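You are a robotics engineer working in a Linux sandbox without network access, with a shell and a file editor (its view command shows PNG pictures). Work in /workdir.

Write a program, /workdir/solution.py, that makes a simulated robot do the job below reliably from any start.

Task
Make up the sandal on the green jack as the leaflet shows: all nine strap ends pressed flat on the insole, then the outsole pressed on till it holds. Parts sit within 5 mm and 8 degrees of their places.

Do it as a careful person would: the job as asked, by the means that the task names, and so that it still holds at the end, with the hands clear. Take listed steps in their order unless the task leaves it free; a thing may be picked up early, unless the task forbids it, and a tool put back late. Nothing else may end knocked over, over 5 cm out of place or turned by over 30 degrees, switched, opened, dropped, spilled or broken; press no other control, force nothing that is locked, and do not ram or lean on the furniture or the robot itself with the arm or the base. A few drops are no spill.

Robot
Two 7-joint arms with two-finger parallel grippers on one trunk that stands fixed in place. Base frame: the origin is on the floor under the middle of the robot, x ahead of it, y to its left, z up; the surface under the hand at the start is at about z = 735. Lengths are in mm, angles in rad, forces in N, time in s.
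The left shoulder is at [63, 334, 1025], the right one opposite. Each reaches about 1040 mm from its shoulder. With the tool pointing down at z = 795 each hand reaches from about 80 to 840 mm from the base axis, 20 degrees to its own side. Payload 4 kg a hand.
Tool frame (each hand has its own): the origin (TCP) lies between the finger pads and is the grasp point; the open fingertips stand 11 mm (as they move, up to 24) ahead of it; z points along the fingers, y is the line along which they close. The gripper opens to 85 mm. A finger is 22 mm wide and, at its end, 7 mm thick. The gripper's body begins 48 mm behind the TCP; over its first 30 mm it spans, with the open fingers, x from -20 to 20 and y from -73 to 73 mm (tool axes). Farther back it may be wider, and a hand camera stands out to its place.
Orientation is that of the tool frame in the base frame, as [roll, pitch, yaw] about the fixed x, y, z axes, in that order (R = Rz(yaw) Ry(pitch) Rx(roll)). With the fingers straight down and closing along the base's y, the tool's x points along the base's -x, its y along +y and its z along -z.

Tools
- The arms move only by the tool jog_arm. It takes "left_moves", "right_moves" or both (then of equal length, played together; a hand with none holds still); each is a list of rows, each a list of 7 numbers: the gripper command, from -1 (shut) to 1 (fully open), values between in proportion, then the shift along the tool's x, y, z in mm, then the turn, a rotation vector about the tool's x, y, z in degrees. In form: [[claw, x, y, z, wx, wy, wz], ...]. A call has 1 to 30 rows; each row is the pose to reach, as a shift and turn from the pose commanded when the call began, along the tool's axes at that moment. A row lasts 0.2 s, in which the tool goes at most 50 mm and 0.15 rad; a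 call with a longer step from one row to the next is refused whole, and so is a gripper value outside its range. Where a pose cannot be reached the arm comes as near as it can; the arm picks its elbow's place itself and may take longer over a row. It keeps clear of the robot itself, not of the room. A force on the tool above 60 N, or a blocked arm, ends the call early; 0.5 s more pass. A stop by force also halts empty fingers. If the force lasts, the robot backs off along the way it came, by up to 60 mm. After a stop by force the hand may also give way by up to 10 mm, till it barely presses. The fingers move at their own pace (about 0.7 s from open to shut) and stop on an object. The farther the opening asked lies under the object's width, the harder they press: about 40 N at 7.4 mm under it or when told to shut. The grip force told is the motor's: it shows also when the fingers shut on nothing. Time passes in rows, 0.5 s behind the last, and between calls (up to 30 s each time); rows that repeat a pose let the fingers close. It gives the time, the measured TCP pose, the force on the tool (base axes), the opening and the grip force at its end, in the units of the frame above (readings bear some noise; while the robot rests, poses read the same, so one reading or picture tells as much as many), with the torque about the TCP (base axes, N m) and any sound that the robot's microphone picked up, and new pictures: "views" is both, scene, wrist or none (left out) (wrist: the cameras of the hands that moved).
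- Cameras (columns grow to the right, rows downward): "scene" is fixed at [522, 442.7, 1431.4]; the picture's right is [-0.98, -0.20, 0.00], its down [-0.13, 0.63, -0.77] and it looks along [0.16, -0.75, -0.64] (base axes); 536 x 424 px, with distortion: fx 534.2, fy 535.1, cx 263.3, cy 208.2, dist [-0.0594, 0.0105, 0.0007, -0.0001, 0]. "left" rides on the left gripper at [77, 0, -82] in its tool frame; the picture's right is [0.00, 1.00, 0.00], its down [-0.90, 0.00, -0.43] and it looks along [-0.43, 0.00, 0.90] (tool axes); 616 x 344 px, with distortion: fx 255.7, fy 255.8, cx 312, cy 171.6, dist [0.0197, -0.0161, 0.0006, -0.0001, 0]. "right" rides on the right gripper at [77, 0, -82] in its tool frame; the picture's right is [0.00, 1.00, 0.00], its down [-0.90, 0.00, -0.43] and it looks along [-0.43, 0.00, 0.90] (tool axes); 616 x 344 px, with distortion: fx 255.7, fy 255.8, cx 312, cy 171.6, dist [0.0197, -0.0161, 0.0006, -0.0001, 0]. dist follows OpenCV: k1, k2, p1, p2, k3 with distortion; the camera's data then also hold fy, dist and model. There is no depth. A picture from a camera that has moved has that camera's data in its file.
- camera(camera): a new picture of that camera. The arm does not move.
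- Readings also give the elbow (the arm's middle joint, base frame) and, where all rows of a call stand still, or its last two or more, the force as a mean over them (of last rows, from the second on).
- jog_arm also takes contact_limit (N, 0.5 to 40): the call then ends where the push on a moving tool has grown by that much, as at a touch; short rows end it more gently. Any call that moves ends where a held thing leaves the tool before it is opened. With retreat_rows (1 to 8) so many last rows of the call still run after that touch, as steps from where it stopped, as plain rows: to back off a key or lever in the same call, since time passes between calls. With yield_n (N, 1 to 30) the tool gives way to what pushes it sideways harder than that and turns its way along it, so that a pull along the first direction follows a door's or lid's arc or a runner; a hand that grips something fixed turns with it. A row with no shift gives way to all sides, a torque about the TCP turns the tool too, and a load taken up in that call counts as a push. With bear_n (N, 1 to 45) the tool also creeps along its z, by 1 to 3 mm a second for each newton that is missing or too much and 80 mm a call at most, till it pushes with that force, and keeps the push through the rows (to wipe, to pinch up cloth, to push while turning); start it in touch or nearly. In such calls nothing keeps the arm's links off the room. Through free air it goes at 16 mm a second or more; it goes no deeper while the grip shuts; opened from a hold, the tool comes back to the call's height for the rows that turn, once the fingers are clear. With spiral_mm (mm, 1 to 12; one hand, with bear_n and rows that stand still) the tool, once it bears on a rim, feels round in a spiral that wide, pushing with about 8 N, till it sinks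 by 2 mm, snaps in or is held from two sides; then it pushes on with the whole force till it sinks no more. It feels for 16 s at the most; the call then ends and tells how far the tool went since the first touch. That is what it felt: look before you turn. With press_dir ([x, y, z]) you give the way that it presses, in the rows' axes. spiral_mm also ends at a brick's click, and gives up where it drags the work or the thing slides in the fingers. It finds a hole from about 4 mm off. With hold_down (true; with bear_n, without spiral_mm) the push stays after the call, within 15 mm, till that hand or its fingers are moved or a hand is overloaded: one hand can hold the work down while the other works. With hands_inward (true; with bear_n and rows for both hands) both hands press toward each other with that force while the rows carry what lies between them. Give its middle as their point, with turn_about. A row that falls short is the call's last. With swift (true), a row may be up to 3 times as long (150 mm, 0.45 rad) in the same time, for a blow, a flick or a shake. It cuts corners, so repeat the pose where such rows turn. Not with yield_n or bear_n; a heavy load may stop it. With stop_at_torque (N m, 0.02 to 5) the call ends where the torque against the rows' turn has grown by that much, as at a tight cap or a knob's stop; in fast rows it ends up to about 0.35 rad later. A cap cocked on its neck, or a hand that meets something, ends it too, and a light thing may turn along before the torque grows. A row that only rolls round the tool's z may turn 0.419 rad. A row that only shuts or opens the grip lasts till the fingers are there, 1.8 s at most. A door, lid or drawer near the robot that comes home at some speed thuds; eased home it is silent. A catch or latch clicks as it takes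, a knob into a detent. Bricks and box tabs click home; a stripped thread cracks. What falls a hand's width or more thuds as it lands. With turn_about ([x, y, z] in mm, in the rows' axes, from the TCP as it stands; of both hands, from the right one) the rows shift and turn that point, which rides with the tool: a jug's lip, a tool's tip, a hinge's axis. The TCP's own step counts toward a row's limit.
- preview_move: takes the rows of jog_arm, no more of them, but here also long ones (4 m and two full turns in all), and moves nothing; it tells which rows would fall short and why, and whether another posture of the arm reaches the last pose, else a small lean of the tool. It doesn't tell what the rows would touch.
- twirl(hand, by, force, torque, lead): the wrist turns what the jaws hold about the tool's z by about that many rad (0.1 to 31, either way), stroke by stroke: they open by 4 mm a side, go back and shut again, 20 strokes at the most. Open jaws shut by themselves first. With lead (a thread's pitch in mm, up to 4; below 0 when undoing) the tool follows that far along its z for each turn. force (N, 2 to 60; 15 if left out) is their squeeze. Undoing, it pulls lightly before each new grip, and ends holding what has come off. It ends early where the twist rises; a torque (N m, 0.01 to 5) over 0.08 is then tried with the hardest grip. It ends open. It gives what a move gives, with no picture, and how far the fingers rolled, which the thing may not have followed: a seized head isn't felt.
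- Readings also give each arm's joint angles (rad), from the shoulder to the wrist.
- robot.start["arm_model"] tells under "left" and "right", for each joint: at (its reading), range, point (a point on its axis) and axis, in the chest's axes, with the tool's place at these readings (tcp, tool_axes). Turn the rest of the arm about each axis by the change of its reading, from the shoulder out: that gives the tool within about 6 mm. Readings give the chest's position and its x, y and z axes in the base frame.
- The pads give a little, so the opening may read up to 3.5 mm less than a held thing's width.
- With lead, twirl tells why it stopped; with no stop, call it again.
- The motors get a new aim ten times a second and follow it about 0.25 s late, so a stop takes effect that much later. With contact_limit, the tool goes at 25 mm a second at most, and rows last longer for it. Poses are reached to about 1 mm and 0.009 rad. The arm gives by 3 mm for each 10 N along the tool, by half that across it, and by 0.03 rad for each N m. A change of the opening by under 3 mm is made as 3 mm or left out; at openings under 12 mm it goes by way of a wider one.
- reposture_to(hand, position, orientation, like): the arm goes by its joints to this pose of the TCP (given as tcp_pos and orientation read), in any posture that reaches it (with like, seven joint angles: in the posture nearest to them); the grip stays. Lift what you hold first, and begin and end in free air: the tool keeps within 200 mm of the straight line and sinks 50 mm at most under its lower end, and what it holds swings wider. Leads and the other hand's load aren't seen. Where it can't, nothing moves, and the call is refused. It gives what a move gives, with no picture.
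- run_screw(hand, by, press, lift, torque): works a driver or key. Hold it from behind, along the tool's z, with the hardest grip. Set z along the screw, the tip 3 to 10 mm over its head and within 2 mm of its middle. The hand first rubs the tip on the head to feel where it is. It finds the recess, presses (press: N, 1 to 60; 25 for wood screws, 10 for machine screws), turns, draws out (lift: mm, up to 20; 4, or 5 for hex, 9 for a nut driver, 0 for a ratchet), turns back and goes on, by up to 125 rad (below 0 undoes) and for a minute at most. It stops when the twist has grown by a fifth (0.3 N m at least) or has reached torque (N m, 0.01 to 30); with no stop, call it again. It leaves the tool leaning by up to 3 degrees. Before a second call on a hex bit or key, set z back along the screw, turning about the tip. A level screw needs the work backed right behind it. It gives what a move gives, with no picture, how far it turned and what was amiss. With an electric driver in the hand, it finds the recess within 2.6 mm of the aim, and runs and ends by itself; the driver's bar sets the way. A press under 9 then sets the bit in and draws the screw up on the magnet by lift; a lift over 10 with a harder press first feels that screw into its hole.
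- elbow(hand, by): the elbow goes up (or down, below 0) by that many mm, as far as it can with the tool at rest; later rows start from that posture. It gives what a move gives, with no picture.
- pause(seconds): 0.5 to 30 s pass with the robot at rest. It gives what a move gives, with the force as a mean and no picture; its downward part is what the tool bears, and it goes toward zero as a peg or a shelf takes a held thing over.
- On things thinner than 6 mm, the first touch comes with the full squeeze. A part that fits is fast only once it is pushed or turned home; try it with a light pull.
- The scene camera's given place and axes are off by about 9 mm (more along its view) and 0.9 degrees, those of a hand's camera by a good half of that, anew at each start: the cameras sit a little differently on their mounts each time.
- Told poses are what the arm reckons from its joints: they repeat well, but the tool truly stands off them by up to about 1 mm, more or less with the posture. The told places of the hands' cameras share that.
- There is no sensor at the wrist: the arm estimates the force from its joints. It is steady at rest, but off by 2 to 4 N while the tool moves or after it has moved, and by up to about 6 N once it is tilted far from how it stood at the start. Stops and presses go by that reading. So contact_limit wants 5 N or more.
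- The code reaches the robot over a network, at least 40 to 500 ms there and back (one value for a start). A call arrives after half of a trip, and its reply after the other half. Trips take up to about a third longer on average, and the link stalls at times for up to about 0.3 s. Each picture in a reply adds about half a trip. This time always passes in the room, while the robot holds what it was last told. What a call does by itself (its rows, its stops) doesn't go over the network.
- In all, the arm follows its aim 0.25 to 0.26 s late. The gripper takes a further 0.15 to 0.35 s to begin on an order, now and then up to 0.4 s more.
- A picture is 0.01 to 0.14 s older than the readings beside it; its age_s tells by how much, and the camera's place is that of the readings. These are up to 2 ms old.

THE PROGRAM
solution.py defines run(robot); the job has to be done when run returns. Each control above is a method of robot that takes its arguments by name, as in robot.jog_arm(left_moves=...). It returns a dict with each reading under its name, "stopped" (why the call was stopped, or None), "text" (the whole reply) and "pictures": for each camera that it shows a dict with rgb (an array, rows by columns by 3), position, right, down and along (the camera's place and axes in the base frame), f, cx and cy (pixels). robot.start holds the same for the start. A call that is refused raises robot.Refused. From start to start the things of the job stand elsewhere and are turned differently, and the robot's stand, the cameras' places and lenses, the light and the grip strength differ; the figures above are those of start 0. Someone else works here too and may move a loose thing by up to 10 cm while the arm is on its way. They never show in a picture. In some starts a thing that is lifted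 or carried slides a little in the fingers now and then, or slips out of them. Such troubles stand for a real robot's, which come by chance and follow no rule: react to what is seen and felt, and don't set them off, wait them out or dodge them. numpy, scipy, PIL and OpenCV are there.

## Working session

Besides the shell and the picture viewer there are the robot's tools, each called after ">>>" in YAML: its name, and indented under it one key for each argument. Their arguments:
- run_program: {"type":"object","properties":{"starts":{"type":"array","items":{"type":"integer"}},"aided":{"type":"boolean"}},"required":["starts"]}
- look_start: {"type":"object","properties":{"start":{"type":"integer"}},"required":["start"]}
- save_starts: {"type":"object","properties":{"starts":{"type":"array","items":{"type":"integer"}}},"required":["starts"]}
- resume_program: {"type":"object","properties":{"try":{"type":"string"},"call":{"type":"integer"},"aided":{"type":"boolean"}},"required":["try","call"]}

Start 0 reads:
time: 0.0
left_tcp_pos: [373.2, 47.2, 1031.5]
left_orientation: [-3.14, 0.0, 3.142]
left_force: [0.0, 0.0, 0.0]
left_wrist_torque: [0.0, 0.0, 0.0]
left_finger_gap: 85.2
left_grasp_force: 0.0
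left_joint angles: [0.653, 0.291, -0.105, 1.56, 0.03, 1.29, 2.381]
left_elbow: [158.9, 260.9, 1428.1]
right_tcp_pos: [485.9, -455.8, 1053.5]
right_orientation: [-3.141, 0.0, 3.141]
right_force: [0.0, 0.0, 0.0]
right_wrist_torque: [0.0, 0.0, 0.0]
right_finger_gap: 85.2
right_grasp_force: 0.0
right_joint angles: [0.372, 0.44, 1.025, 1.461, -0.375, 1.45, -2.487]
right_elbow: [235.1, -271.0, 1403.1]
chest position: [-0.1, 0.1, 1024.8]
chest axes: [[1.0, 0.0, 0.0], [0.0, 1.0, 0.0], [0.0, 0.0, 1.0]]
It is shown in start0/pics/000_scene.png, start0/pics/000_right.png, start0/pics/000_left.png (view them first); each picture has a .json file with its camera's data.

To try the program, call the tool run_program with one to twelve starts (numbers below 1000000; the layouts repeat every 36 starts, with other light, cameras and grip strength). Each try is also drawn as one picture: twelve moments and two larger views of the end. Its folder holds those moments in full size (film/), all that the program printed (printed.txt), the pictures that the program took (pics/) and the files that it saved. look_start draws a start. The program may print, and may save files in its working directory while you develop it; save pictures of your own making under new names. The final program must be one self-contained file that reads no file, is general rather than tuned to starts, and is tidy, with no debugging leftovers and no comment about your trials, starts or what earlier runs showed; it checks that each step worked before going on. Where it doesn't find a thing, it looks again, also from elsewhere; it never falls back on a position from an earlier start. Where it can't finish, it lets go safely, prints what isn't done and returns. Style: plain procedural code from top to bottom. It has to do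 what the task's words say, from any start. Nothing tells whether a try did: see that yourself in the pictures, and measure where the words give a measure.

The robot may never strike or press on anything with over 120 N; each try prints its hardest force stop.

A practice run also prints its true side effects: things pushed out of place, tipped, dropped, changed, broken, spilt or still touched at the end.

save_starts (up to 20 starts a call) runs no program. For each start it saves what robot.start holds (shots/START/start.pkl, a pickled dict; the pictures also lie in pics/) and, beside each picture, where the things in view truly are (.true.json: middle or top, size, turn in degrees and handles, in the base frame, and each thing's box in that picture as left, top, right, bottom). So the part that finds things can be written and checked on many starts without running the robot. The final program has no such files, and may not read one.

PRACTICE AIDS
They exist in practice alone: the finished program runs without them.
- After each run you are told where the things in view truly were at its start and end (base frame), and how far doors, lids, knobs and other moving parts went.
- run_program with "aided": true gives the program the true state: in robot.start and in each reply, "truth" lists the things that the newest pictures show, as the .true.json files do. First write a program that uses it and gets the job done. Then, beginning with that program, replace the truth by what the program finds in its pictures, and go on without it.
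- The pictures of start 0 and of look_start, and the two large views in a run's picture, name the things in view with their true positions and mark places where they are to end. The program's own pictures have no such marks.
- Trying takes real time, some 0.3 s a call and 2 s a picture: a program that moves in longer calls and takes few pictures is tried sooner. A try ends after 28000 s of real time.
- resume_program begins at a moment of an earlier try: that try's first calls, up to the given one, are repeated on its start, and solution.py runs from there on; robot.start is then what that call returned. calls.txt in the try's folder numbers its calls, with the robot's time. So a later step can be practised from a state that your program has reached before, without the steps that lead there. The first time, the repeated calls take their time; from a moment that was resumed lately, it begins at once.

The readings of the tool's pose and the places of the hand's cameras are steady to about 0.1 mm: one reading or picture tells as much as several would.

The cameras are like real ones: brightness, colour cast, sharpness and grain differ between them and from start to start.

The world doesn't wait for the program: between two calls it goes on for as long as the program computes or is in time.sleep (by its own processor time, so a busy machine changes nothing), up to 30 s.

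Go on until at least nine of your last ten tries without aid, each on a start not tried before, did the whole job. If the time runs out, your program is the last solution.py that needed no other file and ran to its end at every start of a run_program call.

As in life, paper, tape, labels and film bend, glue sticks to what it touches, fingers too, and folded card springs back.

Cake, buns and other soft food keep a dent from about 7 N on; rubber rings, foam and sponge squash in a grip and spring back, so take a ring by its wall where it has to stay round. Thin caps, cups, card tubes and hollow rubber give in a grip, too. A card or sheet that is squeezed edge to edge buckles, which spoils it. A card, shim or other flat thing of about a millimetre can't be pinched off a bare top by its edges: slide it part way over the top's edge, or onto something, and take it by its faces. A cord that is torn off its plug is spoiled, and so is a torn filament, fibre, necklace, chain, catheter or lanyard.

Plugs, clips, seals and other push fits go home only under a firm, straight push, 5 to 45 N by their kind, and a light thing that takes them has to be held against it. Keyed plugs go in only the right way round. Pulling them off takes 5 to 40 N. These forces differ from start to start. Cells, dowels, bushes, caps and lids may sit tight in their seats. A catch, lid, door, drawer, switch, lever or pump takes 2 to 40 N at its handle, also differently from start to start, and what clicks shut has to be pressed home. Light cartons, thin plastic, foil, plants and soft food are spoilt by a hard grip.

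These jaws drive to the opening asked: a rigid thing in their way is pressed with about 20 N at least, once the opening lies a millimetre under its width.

```bash
cd /workdir; ls -laR . | head -50; cat start0/pics/*.json
```

```text
.:
total 16
drwxr-xr-x  4 agent agent 4096 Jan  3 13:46 .
drwxr-xr-x 22 root  root  4096 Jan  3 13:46 ..
drwxr-xr-x  2 agent agent 4096 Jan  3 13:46 pics
drwxr-xr-x  3 agent agent 4096 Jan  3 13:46 start0

./pics:
total 8
drwxr-xr-x 2 agent agent 4096 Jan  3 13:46 .
drwxr-xr-x 4 agent agent 4096 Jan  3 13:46 ..

./start0:
total 12
drwxr-xr-x 3 agent agent 4096 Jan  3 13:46 .
drwxr-xr-x 4 agent agent 4096 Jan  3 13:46 ..
drwxr-xr-x 2 agent agent 4096 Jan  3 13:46 pics

./start0/pics:
total 964
drwxr-xr-x 2 agent agent   4096 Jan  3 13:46 .
drwxr-xr-x 3 agent agent   4096 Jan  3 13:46 ..
-rw-r--r-- 1 agent agent    269 Jan  1  1970 000_left.json
-rw-r--r-- 1 agent agent 287105 Jan  1  1970 000_left.png
-rw-r--r-- 1 agent agent    275 Jan  1  1970 000_right.json
-rw-r--r-- 1 agent agent 285485 Jan  1  1970 000_right.png
-rw-r--r-- 1 agent agent    276 Jan  1  1970 000_scene.json
-rw-r--r-- 1 agent agent 387463 Jan  1  1970 000_scene.png
{"position": [296.4, 47.4, 1113.0], "right": [0.0, 1.0, -0.0046], "down": [0.9024, 0.0019, 0.4308], "along": [0.4308, -0.0041, -0.9024], "f": 255.7, "cx": 312.0, "cy": 171.6, "fy": 255.8, "dist": [0.0197, -0.0161, 0.0006, -0.0001, 0], "model": "radial", "age_s": 0.026}{"position": [409.6, -456.6, 1135.3], "right": [-0.0001, 1.0, -0.0027], "down": [0.9021, 0.0013, 0.4314], "along": [0.4314, -0.0024, -0.9021], "f": 255.7, "cx": 312.0, "cy": 171.6, "fy": 255.8, "dist": [0.0197, -0.0161, 0.0006, -0.0001, 0], "model": "radial", "age_s": 0.031}{"position": [522.0, 442.7, 1431.4], "right": [-0.9791, -0.2034, 0.0], "down":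 [-0.1299, 0.6253, -0.7695], "along": [0.1565, -0.7535, -0.6386], "f": 534.2, "cx": 263.3, "cy": 208.2, "fy": 535.1, "dist": [-0.0594, 0.0105, 0.0007, -0.0001, 0], "model": "radial", "age_s": 0.121}
```

View /workdir/start0/pics/000_scene.png

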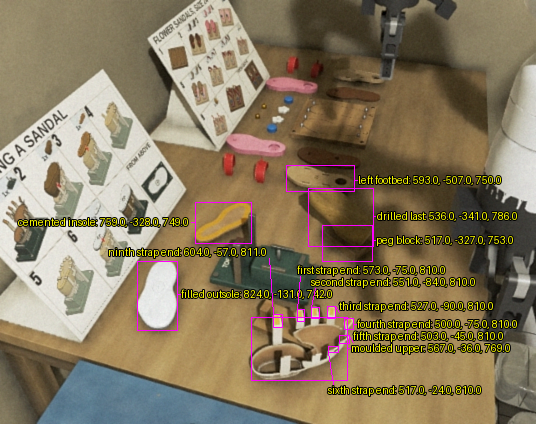

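View /workdir/start0/pics/000_left.png

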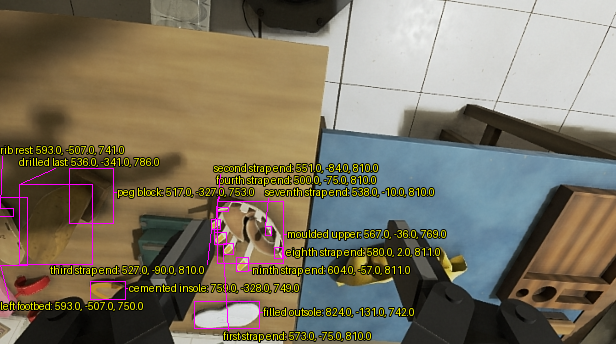

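View /workdir/start0/pics/000_right.png

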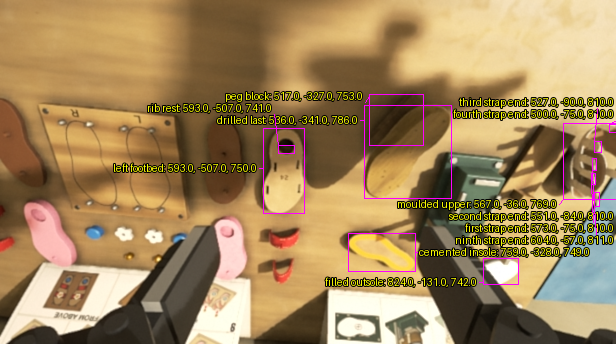

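>>> save_starts:
  starts: [0,1,2,3,4,5,6,7,8,9,10,11,12,13,14,15,16,17,18,19]

```text
shots/0: start.pkl, pics/000_scene.true.json, pics/000_right.true.json, pics/000_left.true.json
shots/1: start.pkl, pics/000_scene.true.json, pics/000_right.true.json, pics/000_left.true.json
shots/2: start.pkl, pics/000_scene.true.json, pics/000_right.true.json, pics/000_left.true.json
shots/3: start.pkl, pics/000_scene.true.json, pics/000_right.true.json, pics/000_left.true.json
shots/4: start.pkl, pics/000_scene.true.json, pics/000_right.true.json, pics/000_left.true.json
shots/5: start.pkl, pics/000_scene.true.json, pics/000_right.true.json, pics/000_left.true.json
shots/6: start.pkl, pics/000_scene.true.json, pics/000_right.true.json, pics/000_left.true.json
shots/7: start.pkl, pics/000_scene.true.json, pics/000_right.true.json, pics/000_left.true.json
shots/8: start.pkl, pics/000_scene.true.json, pics/000_right.true.json, pics/000_left.true.json
shots/9: start.pkl, pics/000_scene.true.json, pics/000_right.true.json, pics/000_left.true.json
shots/10: start.pkl, pics/000_scene.true.json, pics/000_right.true.json, pics/000_left.true.json
shots/11: start.pkl, pics/000_scene.true.json, pics/000_right.true.json, pics/000_left.true.json
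shots/12: start.pkl, pics/000_scene.true.json, pics/000_right.true.json, pics/000_left.true.json
shots/13: start.pkl, pics/000_scene.true.json, pics/000_right.true.json, pics/000_left.true.json
shots/14: start.pkl, pics/000_scene.true.json, pics/000_right.true.json, pics/000_left.true.json
shots/15: start.pkl, pics/000_scene.true.json, pics/000_right.true.json, pics/000_left.true.json
shots/16: start.pkl, pics/000_scene.true.json, pics/000_right.true.json, pics/000_left.true.json
shots/17: start.pkl, pics/000_scene.true.json, pics/000_right.true.json, pics/000_left.true.json
shots/18: start.pkl, pics/000_scene.true.json, pics/000_right.true.json, pics/000_left.true.json
shots/19: start.pkl, pics/000_scene.true.json, pics/000_right.true.json, pics/000_left.true.json
```

>>> look_start:
  start: 1

```text
time: 0.0
left_tcp_pos: [453.8, 74.0, 1046.6]
left_orientation: [-3.142, 0.0, -3.141]
left_force: [0.0, 0.0, 0.0]
left_wrist_torque: [0.0, 0.0, 0.0]
left_finger_gap: 85.1
left_grasp_force: 0.1
left_joint angles: [0.361, 0.415, -0.33, 1.354, 0.133, 1.393, 2.454]
left_elbow: [219.1, 276.1, 1411.0]
right_tcp_pos: [437.2, -322.7, 1116.8]
right_orientation: [3.141, 0.0, -3.14]
right_force: [0.0, 0.0, 0.0]
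right_wrist_torque: [0.0, 0.0, 0.0]
right_finger_gap: 85.1
right_grasp_force: 0.1
right_joint angles: [-0.883, 0.421, -1.368, 1.44, 0.412, 1.609, 2.693]
right_elbow: [157.0, -464.9, 1411.0]
chest position: [-0.0, -0.0, 1024.7]
chest axes: [[1.0, -0.0001, 0.0], [0.0001, 1.0, 0.0], [0.0, 0.0, 1.0]]
pictures: runs/002_start1/pics/000_scene.png, runs/002_start1/pics/000_right.png, runs/002_start1/pics/000_left.png
```

```bash
cd /workdir; ls -R shots/0; cat shots/0/pics/*.true.json; python3 -c "
import pickle
s=pickle.load(open('shots/0/start.pkl','rb'))
for k,v in s.items():
    if k=='pictures':
        for c,p in v.items(): print(c,{a:(b if a!='rgb' else b.shape) for a,b in p.items()})
    else: print(k,v)
"; nproc; free -g; python3 -V; pip list 2>/dev/null
```

```text
shots/0:
pics
start.pkl

shots/0/pics:
000_left.json
000_left.png
000_left.true.json
000_right.json
000_right.png
000_right.true.json
000_scene.json
000_scene.png
000_scene.true.json
{"time_s": 0.0, "things": [{"name": "moulded upper", "centre": [567.0, -36.0, 769.0], "size": [148.0, 73.0, 69.0], "yaw": -157.0, "tilt": 0, "foot_top_z": [735.0, 804.0], "box": [217, 201, 283, 263]}, {"name": "drilled last", "centre": [536.0, -341.0, 786.0], "size": [145.0, 60.0, 63.0], "yaw": -38.0, "tilt": 0, "foot_top_z": [755.0, 818.0], "box": [19, 184, 92, 264]}, {"name": "cemented insole", "centre": [759.0, -328.0, 749.0], "size": [143.0, 59.0, 4.0], "yaw": -123.0, "tilt": 0, "foot_top_z": [747.0, 751.0], "box": [90, 281, 125, 299]}, {"name": "filled outsole", "centre": [824.0, -131.0, 742.0], "size": [151.0, 67.0, 14.0], "yaw": 102.0, "tilt": 0, "foot_top_z": [735.0, 749.0], "box": [194, 301, 259, 328]}, {"name": "fifth strap end", "centre": [503.0, -45.0, 810.0], "moves": "turns", "axis": [-0.46, -0.89, 0.0], "pivot":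 [507.0, -47.0, 804.0], "now": 125.0, "shut_open": [0.0, 125.0]}, {"name": "sixth strap end", "centre": [517.0, -24.0, 810.0], "moves": "turns", "axis": [-0.67, -0.74, 0.0], "pivot": [520.0, -27.0, 804.0], "now": 125.0, "shut_open": [0.0, 125.0]}, {"name": "seventh strap end", "centre": [538.0, -10.0, 810.0], "moves": "turns", "axis": [-0.92, -0.38, 0.0], "pivot": [540.0, -14.0, 804.0], "now": 125.0, "shut_open": [0.0, 125.0], "box": [265, 226, 271, 235]}, {"name": "fourth strap end", "centre": [500.0, -75.0, 810.0], "moves": "turns", "axis": [0.39, -0.92, 0.0], "pivot": [504.0, -73.0, 804.0], "now": 125.0, "shut_open": [0.0, 125.0], "box": [216, 207, 228, 211]}, {"name": "third strap end", "centre": [527.0, -90.0, 810.0], "moves": "turns", "axis": [1.0, 0.07, 0.0], "pivot": [526.0, -86.0, 804.0], "now": 125.0, "shut_open": [0.0, 125.0], "box": [211, 219, 220, 229]}, {"name": "eighth strap end", "centre": [580.0, 2.0, 811.0], "moves": "turns", "axis": [-0.92, -0.38, 0.0], "pivot": [582.0, -2.0, 804.0], "now": 125.0, "shut_open": [0.0, 125.0], "box": [274, 247, 282, 258]}, {"name": "second strap end", "centre": [551.0, -84.0, 810.0], "moves": "turns", "axis": [0.94, 0.34, 0.0], "pivot": [550.0, -80.0, 804.0], "now": 125.0, "shut_open": [0.0, 125.0], "box": [214, 232, 226, 244]}, {"name": "first strap end", "centre": [573.0, -75.0, 810.0], "moves": "turns", "axis": [0.92, 0.38, 0.0], "pivot": [571.0, -71.0, 804.0], "now": 125.0, "shut_open": [0.0, 125.0], "box": [223, 243, 233, 254]}, {"name": "left footbed", "centre": [593.0, -507.0, 750.0], "size": [151.0, 67.0, 7.0], "yaw": -6.0, "tilt": 0, "foot_top_z": [747.0, 754.0], "box": [-9, 197, 27, 265]}, {"name": "rib rest", "centre": [593.0, -507.0, 741.0], "size": [85.0, 36.0, 12.0], "yaw": -6.0, "tilt": 0, "foot_top_z": [735.0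, 747.0], "box": [-9, 208, 13, 216]}, {"name": "peg block", "centre": [517.0, -327.0, 753.0], "size": [85.0, 50.0, 36.0], "yaw": -38.0, "tilt": 0, "foot_top_z": [735.0, 771.0], "box": [69, 168, 113, 223]}, {"name": "ninth strap end", "centre": [604.0, -57.0, 811.0], "moves": "turns", "axis": [0.92, 0.38, 0.0], "pivot": [602.0, -52.0, 804.0], "now": 125.0, "shut_open": [0.0, 125.0], "box": [236, 257, 248, 271]}]}{"time_s": 0.0, "things": [{"name": "moulded upper", "centre": [567.0, -36.0, 769.0], "size": [148.0, 73.0, 69.0], "yaw": -157.0, "tilt": 0, "foot_top_z": [735.0, 804.0], "box": [563, 123, 633, 199]}, {"name": "drilled last", "centre": [536.0, -341.0, 786.0], "size": [145.0, 60.0, 63.0], "yaw": -38.0, "tilt": 0, "foot_top_z": [755.0, 818.0], "box": [364, 105, 451, 198]}, {"name": "cemented insole", "centre": [759.0, -328.0, 749.0], "size": [143.0, 59.0, 4.0], "yaw": -123.0, "tilt": 0, "foot_top_z": [747.0, 751.0], "box": [348, 233, 415, 271]}, {"name": "filled outsole", "centre": [824.0, -131.0, 742.0], "size": [151.0, 67.0, 14.0], "yaw": 102.0, "tilt": 0, "foot_top_z": [735.0, 749.0], "box": [483, 258, 518, 284]}, {"name": "fifth strap end", "centre": [503.0, -45.0, 810.0], "moves": "turns", "axis": [-0.46, -0.89, 0.0], "pivot": [507.0, -47.0, 804.0], "now": 125.0, "shut_open": [0.0, 125.0]}, {"name": "sixth strap end", "centre": [517.0, -24.0, 810.0], "moves": "turns", "axis": [-0.67, -0.74, 0.0], "pivot": [520.0, -27.0, 804.0], "now": 125.0, "shut_open": [0.0, 125.0]}, {"name": "seventh strap end", "centre": [538.0, -10.0, 810.0], "moves": "turns", "axis": [-0.92, -0.38, 0.0], "pivot": [540.0, -14.0, 804.0], "now": 125.0, "shut_open": [0.0, 125.0]}, {"name": "fourth strap end", "centre": [500.0, -75.0, 810.0], "moves": "turns", "axis": [0.39, -0.92, 0.0], "pivot":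 [504.0, -73.0, 804.0], "now": 125.0, "shut_open": [0.0, 125.0], "box": [609, 124, 627, 132]}, {"name": "third strap end", "centre": [527.0, -90.0, 810.0], "moves": "turns", "axis": [1.0, 0.07, 0.0], "pivot": [526.0, -86.0, 804.0], "now": 125.0, "shut_open": [0.0, 125.0], "box": [594, 141, 601, 152]}, {"name": "eighth strap end", "centre": [580.0, 2.0, 811.0], "moves": "turns", "axis": [-0.92, -0.38, 0.0], "pivot": [582.0, -2.0, 804.0], "now": 125.0, "shut_open": [0.0, 125.0]}, {"name": "second strap end", "centre": [551.0, -84.0, 810.0], "moves": "turns", "axis": [0.94, 0.34, 0.0], "pivot": [550.0, -80.0, 804.0], "now": 125.0, "shut_open": [0.0, 125.0], "box": [592, 158, 596, 170]}, {"name": "first strap end", "centre": [573.0, -75.0, 810.0], "moves": "turns", "axis": [0.92, 0.38, 0.0], "pivot": [571.0, -71.0, 804.0], "now": 125.0, "shut_open": [0.0, 125.0], "box": [591, 173, 595, 184]}, {"name": "left footbed", "centre": [593.0, -507.0, 750.0], "size": [151.0, 67.0, 7.0], "yaw": -6.0, "tilt": 0, "foot_top_z": [747.0, 754.0], "box": [263, 128, 304, 213]}, {"name": "rib rest", "centre": [593.0, -507.0, 741.0], "size": [85.0, 36.0, 12.0], "yaw": -6.0, "tilt": 0, "foot_top_z": [735.0, 747.0], "box": [278, 145, 294, 153]}, {"name": "peg block", "centre": [517.0, -327.0, 753.0], "size": [85.0, 50.0, 36.0], "yaw": -38.0, "tilt": 0, "foot_top_z": [735.0, 771.0], "box": [369, 94, 423, 145]}, {"name": "ninth strap end", "centre": [604.0, -57.0, 811.0], "moves": "turns", "axis": [0.92, 0.38, 0.0], "pivot": [602.0, -52.0, 804.0], "now": 125.0, "shut_open": [0.0, 125.0], "box": [594, 192, 599, 206]}]}{"time_s": 0.0, "things": [{"name": "moulded upper", "centre": [567.0, -36.0, 769.0], "size": [148.0, 73.0, 69.0], "yaw": -157.0, "tilt": 0, "foot_top_z": [735.0, 804.0], "box": [251,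 317, 347, 380]}, {"name": "drilled last", "centre": [536.0, -341.0, 786.0], "size": [145.0, 60.0, 63.0], "yaw": -38.0, "tilt": 0, "foot_top_z": [755.0, 818.0], "box": [308, 188, 373, 246]}, {"name": "cemented insole", "centre": [759.0, -328.0, 749.0], "size": [143.0, 59.0, 4.0], "yaw": -123.0, "tilt": 0, "foot_top_z": [747.0, 751.0], "box": [195, 202, 251, 243]}, {"name": "filled outsole", "centre": [824.0, -131.0, 742.0], "size": [151.0, 67.0, 14.0], "yaw": 102.0, "tilt": 0, "foot_top_z": [735.0, 749.0], "box": [137, 261, 177, 330]}, {"name": "fifth strap end", "centre": [503.0, -45.0, 810.0], "moves": "turns", "axis": [-0.46, -0.89, 0.0], "pivot": [507.0, -47.0, 804.0], "now": 125.0, "shut_open": [0.0, 125.0], "box": [339, 335, 349, 343]}, {"name": "sixth strap end", "centre": [517.0, -24.0, 810.0], "moves": "turns", "axis": [-0.67, -0.74, 0.0], "pivot": [520.0, -27.0, 804.0], "now": 125.0, "shut_open": [0.0, 125.0], "box": [328, 346, 338, 352]}, {"name": "seventh strap end", "centre": [538.0, -10.0, 810.0], "moves": "turns", "axis": [-0.92, -0.38, 0.0], "pivot": [540.0, -14.0, 804.0], "now": 125.0, "shut_open": [0.0, 125.0]}, {"name": "fourth strap end", "centre": [500.0, -75.0, 810.0], "moves": "turns", "axis": [0.39, -0.92, 0.0], "pivot": [504.0, -73.0, 804.0], "now": 125.0, "shut_open": [0.0, 125.0], "box": [344, 318, 353, 329]}, {"name": "third strap end", "centre": [527.0, -90.0, 810.0], "moves": "turns", "axis": [1.0, 0.07, 0.0], "pivot": [526.0, -86.0, 804.0], "now": 125.0, "shut_open": [0.0, 125.0], "box": [327, 306, 335, 318]}, {"name": "eighth strap end", "centre": [580.0, 2.0, 811.0], "moves": "turns", "axis": [-0.92, -0.38, 0.0], "pivot": [582.0, -2.0, 804.0], "now": 125.0, "shut_open": [0.0, 125.0]}, {"name": "second strap end", "centre": [551.0, -84.0,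 810.0], "moves": "turns", "axis": [0.94, 0.34, 0.0], "pivot": [550.0, -80.0, 804.0], "now": 125.0, "shut_open": [0.0, 125.0], "box": [311, 307, 319, 318]}, {"name": "first strap end", "centre": [573.0, -75.0, 810.0], "moves": "turns", "axis": [0.92, 0.38, 0.0], "pivot": [571.0, -71.0, 804.0], "now": 125.0, "shut_open": [0.0, 125.0], "box": [297, 309, 304, 321]}, {"name": "left footbed", "centre": [593.0, -507.0, 750.0], "size": [151.0, 67.0, 7.0], "yaw": -6.0, "tilt": 0, "foot_top_z": [747.0, 754.0], "box": [286, 165, 354, 191]}, {"name": "rib rest", "centre": [593.0, -507.0, 741.0], "size": [85.0, 36.0, 12.0], "yaw": -6.0, "tilt": 0, "foot_top_z": [735.0, 747.0]}, {"name": "peg block", "centre": [517.0, -327.0, 753.0], "size": [85.0, 50.0, 36.0], "yaw": -38.0, "tilt": 0, "foot_top_z": [735.0, 771.0], "box": [322, 225, 372, 261]}, {"name": "ninth strap end", "centre": [604.0, -57.0, 811.0], "moves": "turns", "axis": [0.92, 0.38, 0.0], "pivot": [602.0, -52.0, 804.0], "now": 125.0, "shut_open": [0.0, 125.0], "box": [273, 314, 282, 327]}]}stopped None
text time: 0.0
left_tcp_pos: [373.2, 47.2, 1031.5]
left_orientation: [-3.14, 0.0, 3.142]
left_force: [0.0, 0.0, 0.0]
left_wrist_torque: [0.0, 0.0, 0.0]
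left_finger_gap: 85.2
left_grasp_force: 0.0
left_joint angles: [0.653, 0.291, -0.105, 1.56, 0.03, 1.29, 2.381]
left_elbow: [158.9, 260.9, 1428.1]
right_tcp_pos: [485.9, -455.8, 1053.5]
right_orientation: [-3.141, 0.0, 3.141]
right_force: [0.0, 0.0, 0.0]
right_wrist_torque: [0.0, 0.0, 0.0]
right_finger_gap: 85.2
right_grasp_force: 0.0
right_joint angles: [0.372, 0.44, 1.025, 1.461, -0.375, 1.45, -2.487]
right_elbow: [235.1, -271.0, 1403.1]
chest position: [-0.1, 0.1, 1024.8]
chest axes: [[1.0, 0.0, 0.0], [0.0, 1.0, 0.0], [0.0, 0.0, 1.0]]
time 0.0
left_tcp_pos [373.2, 47.2, 1031.5]
left_orientation [-3.14, 0.0, 3.142]
left_force [0.0, 0.0, 0.0]
left_wrist_torque [0.0, 0.0, 0.0]
left_finger_gap 85.2
left_grasp_force 0.0
left_joint angles [0.653, 0.291, -0.105, 1.56, 0.03, 1.29, 2.381]
left_elbow [158.9, 260.9, 1428.1]
right_tcp_pos [485.9, -455.8, 1053.5]
right_orientation [-3.141, 0.0, 3.141]
right_force [0.0, 0.0, 0.0]
right_wrist_torque [0.0, 0.0, 0.0]
right_finger_gap 85.2
right_grasp_force 0.0
right_joint angles [0.372, 0.44, 1.025, 1.461, -0.375, 1.45, -2.487]
right_elbow [235.1, -271.0, 1403.1]
chest position [-0.1, 0.1, 1024.8]
chest axes [[1.0, 0.0, 0.0], [0.0, 1.0, 0.0], [0.0, 0.0, 1.0]]
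scene {'position': array([ 522. ,  442.7, 1431.4]), 'right': array([-0.9791, -0.2034,  0.    ]), 'down': array([-0.1299,  0.6253, -0.7695]), 'along': array([ 0.1565, -0.7535, -0.6386]), 'f': 534.2, 'cx': 263.3, 'cy': 208.2, 'fy': 535.1, 'dist': array([-0.0594,  0.0105,  0.0007, -0.0001,  0.    ]), 'model': 'radial', 'age_s': 0.121, 'rgb': (424, 536, 3)}
right {'position': array([ 409.6, -456.6, 1135.3]), 'right': array([-1.0e-04,  1.0e+00, -2.7e-03]), 'down': array([0.9021, 0.0013, 0.4314]), 'along': array([ 0.4314, -0.0024, -0.9021]), 'f': 255.7, 'cx': 312.0, 'cy': 171.6, 'fy': 255.8, 'dist': array([ 0.0197, -0.0161,  0.0006, -0.0001,  0.    ]), 'model': 'radial', 'age_s': 0.031, 'rgb': (344, 616, 3)}
left {'position': array([ 296.4,   47.4, 1113. ]), 'right': array([ 0.    ,  1.    , -0.0046]), 'down': array([0.9024, 0.0019, 0.4308]), 'along': array([ 0.4308, -0.0041, -0.9024]), 'f': 255.7, 'cx': 312.0, 'cy': 171.6, 'fy': 255.8, 'dist': array([ 0.0197, -0.0161,  0.0006, -0.0001,  0.    ]), 'model': 'radial', 'age_s': 0.026, 'rgb': (344, 616, 3)}
arm_model {'left': {'at': [0.65223, 0.29199, -0.10437, 1.56102, 0.02932, 1.28927, 2.38098], 'range': [[-3.05433, 3.05433], [-2.19911, 2.19911], [-3.05433, 3.05433], [0.03491, 2.53073], [-3.05433, 3.05433], [-2.04204, 2.04204], [-3.05433, 3.05433]], 'point': [[60.0, 330.0, -128.4], [63.3, 334.3, 0.0], [115.3, 302.6, 201.5], [159.0, 261.2, 403.1], [299.7, 118.4, 345.6], [373.3, 48.1, 316.3], [373.1, 47.7, 148.9]], 'axis': [[0.0, 0.0, -1.0], [0.6069, 0.7948, 0.0], [0.2287, -0.1747, 0.9577], [0.6829, 0.7299, -0.03], [0.696, -0.6626, -0.2768], [0.6891, 0.7246, -0.0018], [-0.0005, -0.002, -1.0]], 'slides': [False, False, False, False, False, False, False], 'tcp': [373.1, 47.4, 6.8], 'tool_axes': [[-1.0, -0.0004, 0.0005], [-0.0004, 1.0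, -0.002], [-0.0005, -0.002, -1.0]]}, 'right': {'at': [0.3721, 0.44, 1.02433, 1.46049, -0.37525, 1.44967, -2.48692], 'range': [[-3.05433, 3.05433], [-2.19911, 2.19911], [-3.05433, 3.05433], [0.03491, 2.53073], [-3.05433, 3.05433], [-2.04204, 2.04204], [-3.05433, 3.05433]], 'point': [[60.0, -330.0, -128.4], [62.0, -335.0, 0.0], [147.7, -308.4, 190.3], [234.6, -270.9, 378.4], [402.2, -392.0, 351.0], [485.7, -455.8, 338.2], [485.9, -455.7, 170.8]], 'axis': [[0.0, 0.0, 1.0], [-0.3636, 0.9316, 0.0], [-0.3967, -0.1548, -0.9048], [0.5312, 0.7651, -0.3639], [-0.7877, 0.6041, 0.1203], [0.6086, 0.7935, 0.0], [-0.0004, 0.0003, 1.0]], 'slides': [False, False, False, False, False, False, False], 'tcp': [485.9, -455.8, 28.7], 'tool_axes': [[-1.0, -0.0004, -0.0004], [-0.0004, 1.0, -0.0003], [0.0004, -0.0003, -1.0]]}}
2
               total        used        free      shared  buff/cache   available
Mem:               3           0           3           0           0           3
Swap:              0           0           0
Python 3.13.15
```

View /workdir/runs/002_start1/pics/000_scene.png

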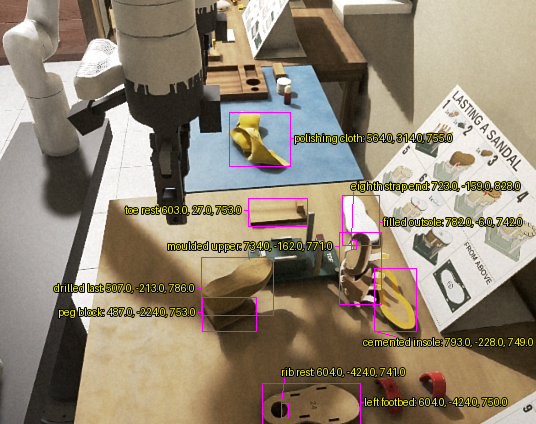

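```bash
cd /workdir; mkdir -p v; cat > mont.py <<'E'
import sys, cv2, numpy as np
def mont(ims, cols, out, scale=1):
    ims=[cv2.imread(i) if isinstance(i,str) else i for i in ims]
    h=max(i.shape[0] for i in ims); w=max(i.shape[1] for i in ims)
    rows=(len(ims)+cols-1)//cols
    M=np.zeros((rows*h,cols*w,3),np.uint8)
    for k,i in enumerate(ims):
        M[(k//cols)*h:(k//cols)*h+i.shape[0],(k%cols)*w:(k%cols)*w+i.shape[1]]=i
    if scale!=1: M=cv2.resize(M,None,fx=scale,fy=scale,interpolation=cv2.INTER_CUBIC if scale>1 else cv2.INTER_AREA)
    cv2.imwrite(out,M)
if __name__=='__main__':
    mont(sys.argv[4:],int(sys.argv[2]),sys.argv[1],float(sys.argv[3]))
E
python3 mont.py v/a.png 3 1 shots/{0,1,2,3,4,5,6,7,8}/pics/000_scene.png; python3 mont.py v/b.png 1 3 shots/0/pics/000_scene.png; python3 -c "import cv2,scipy,numpy;print(cv2.__version__,scipy.__version__,numpy.__version__)"
```

```text
4.12.0 1.16.1 2.3.5
```

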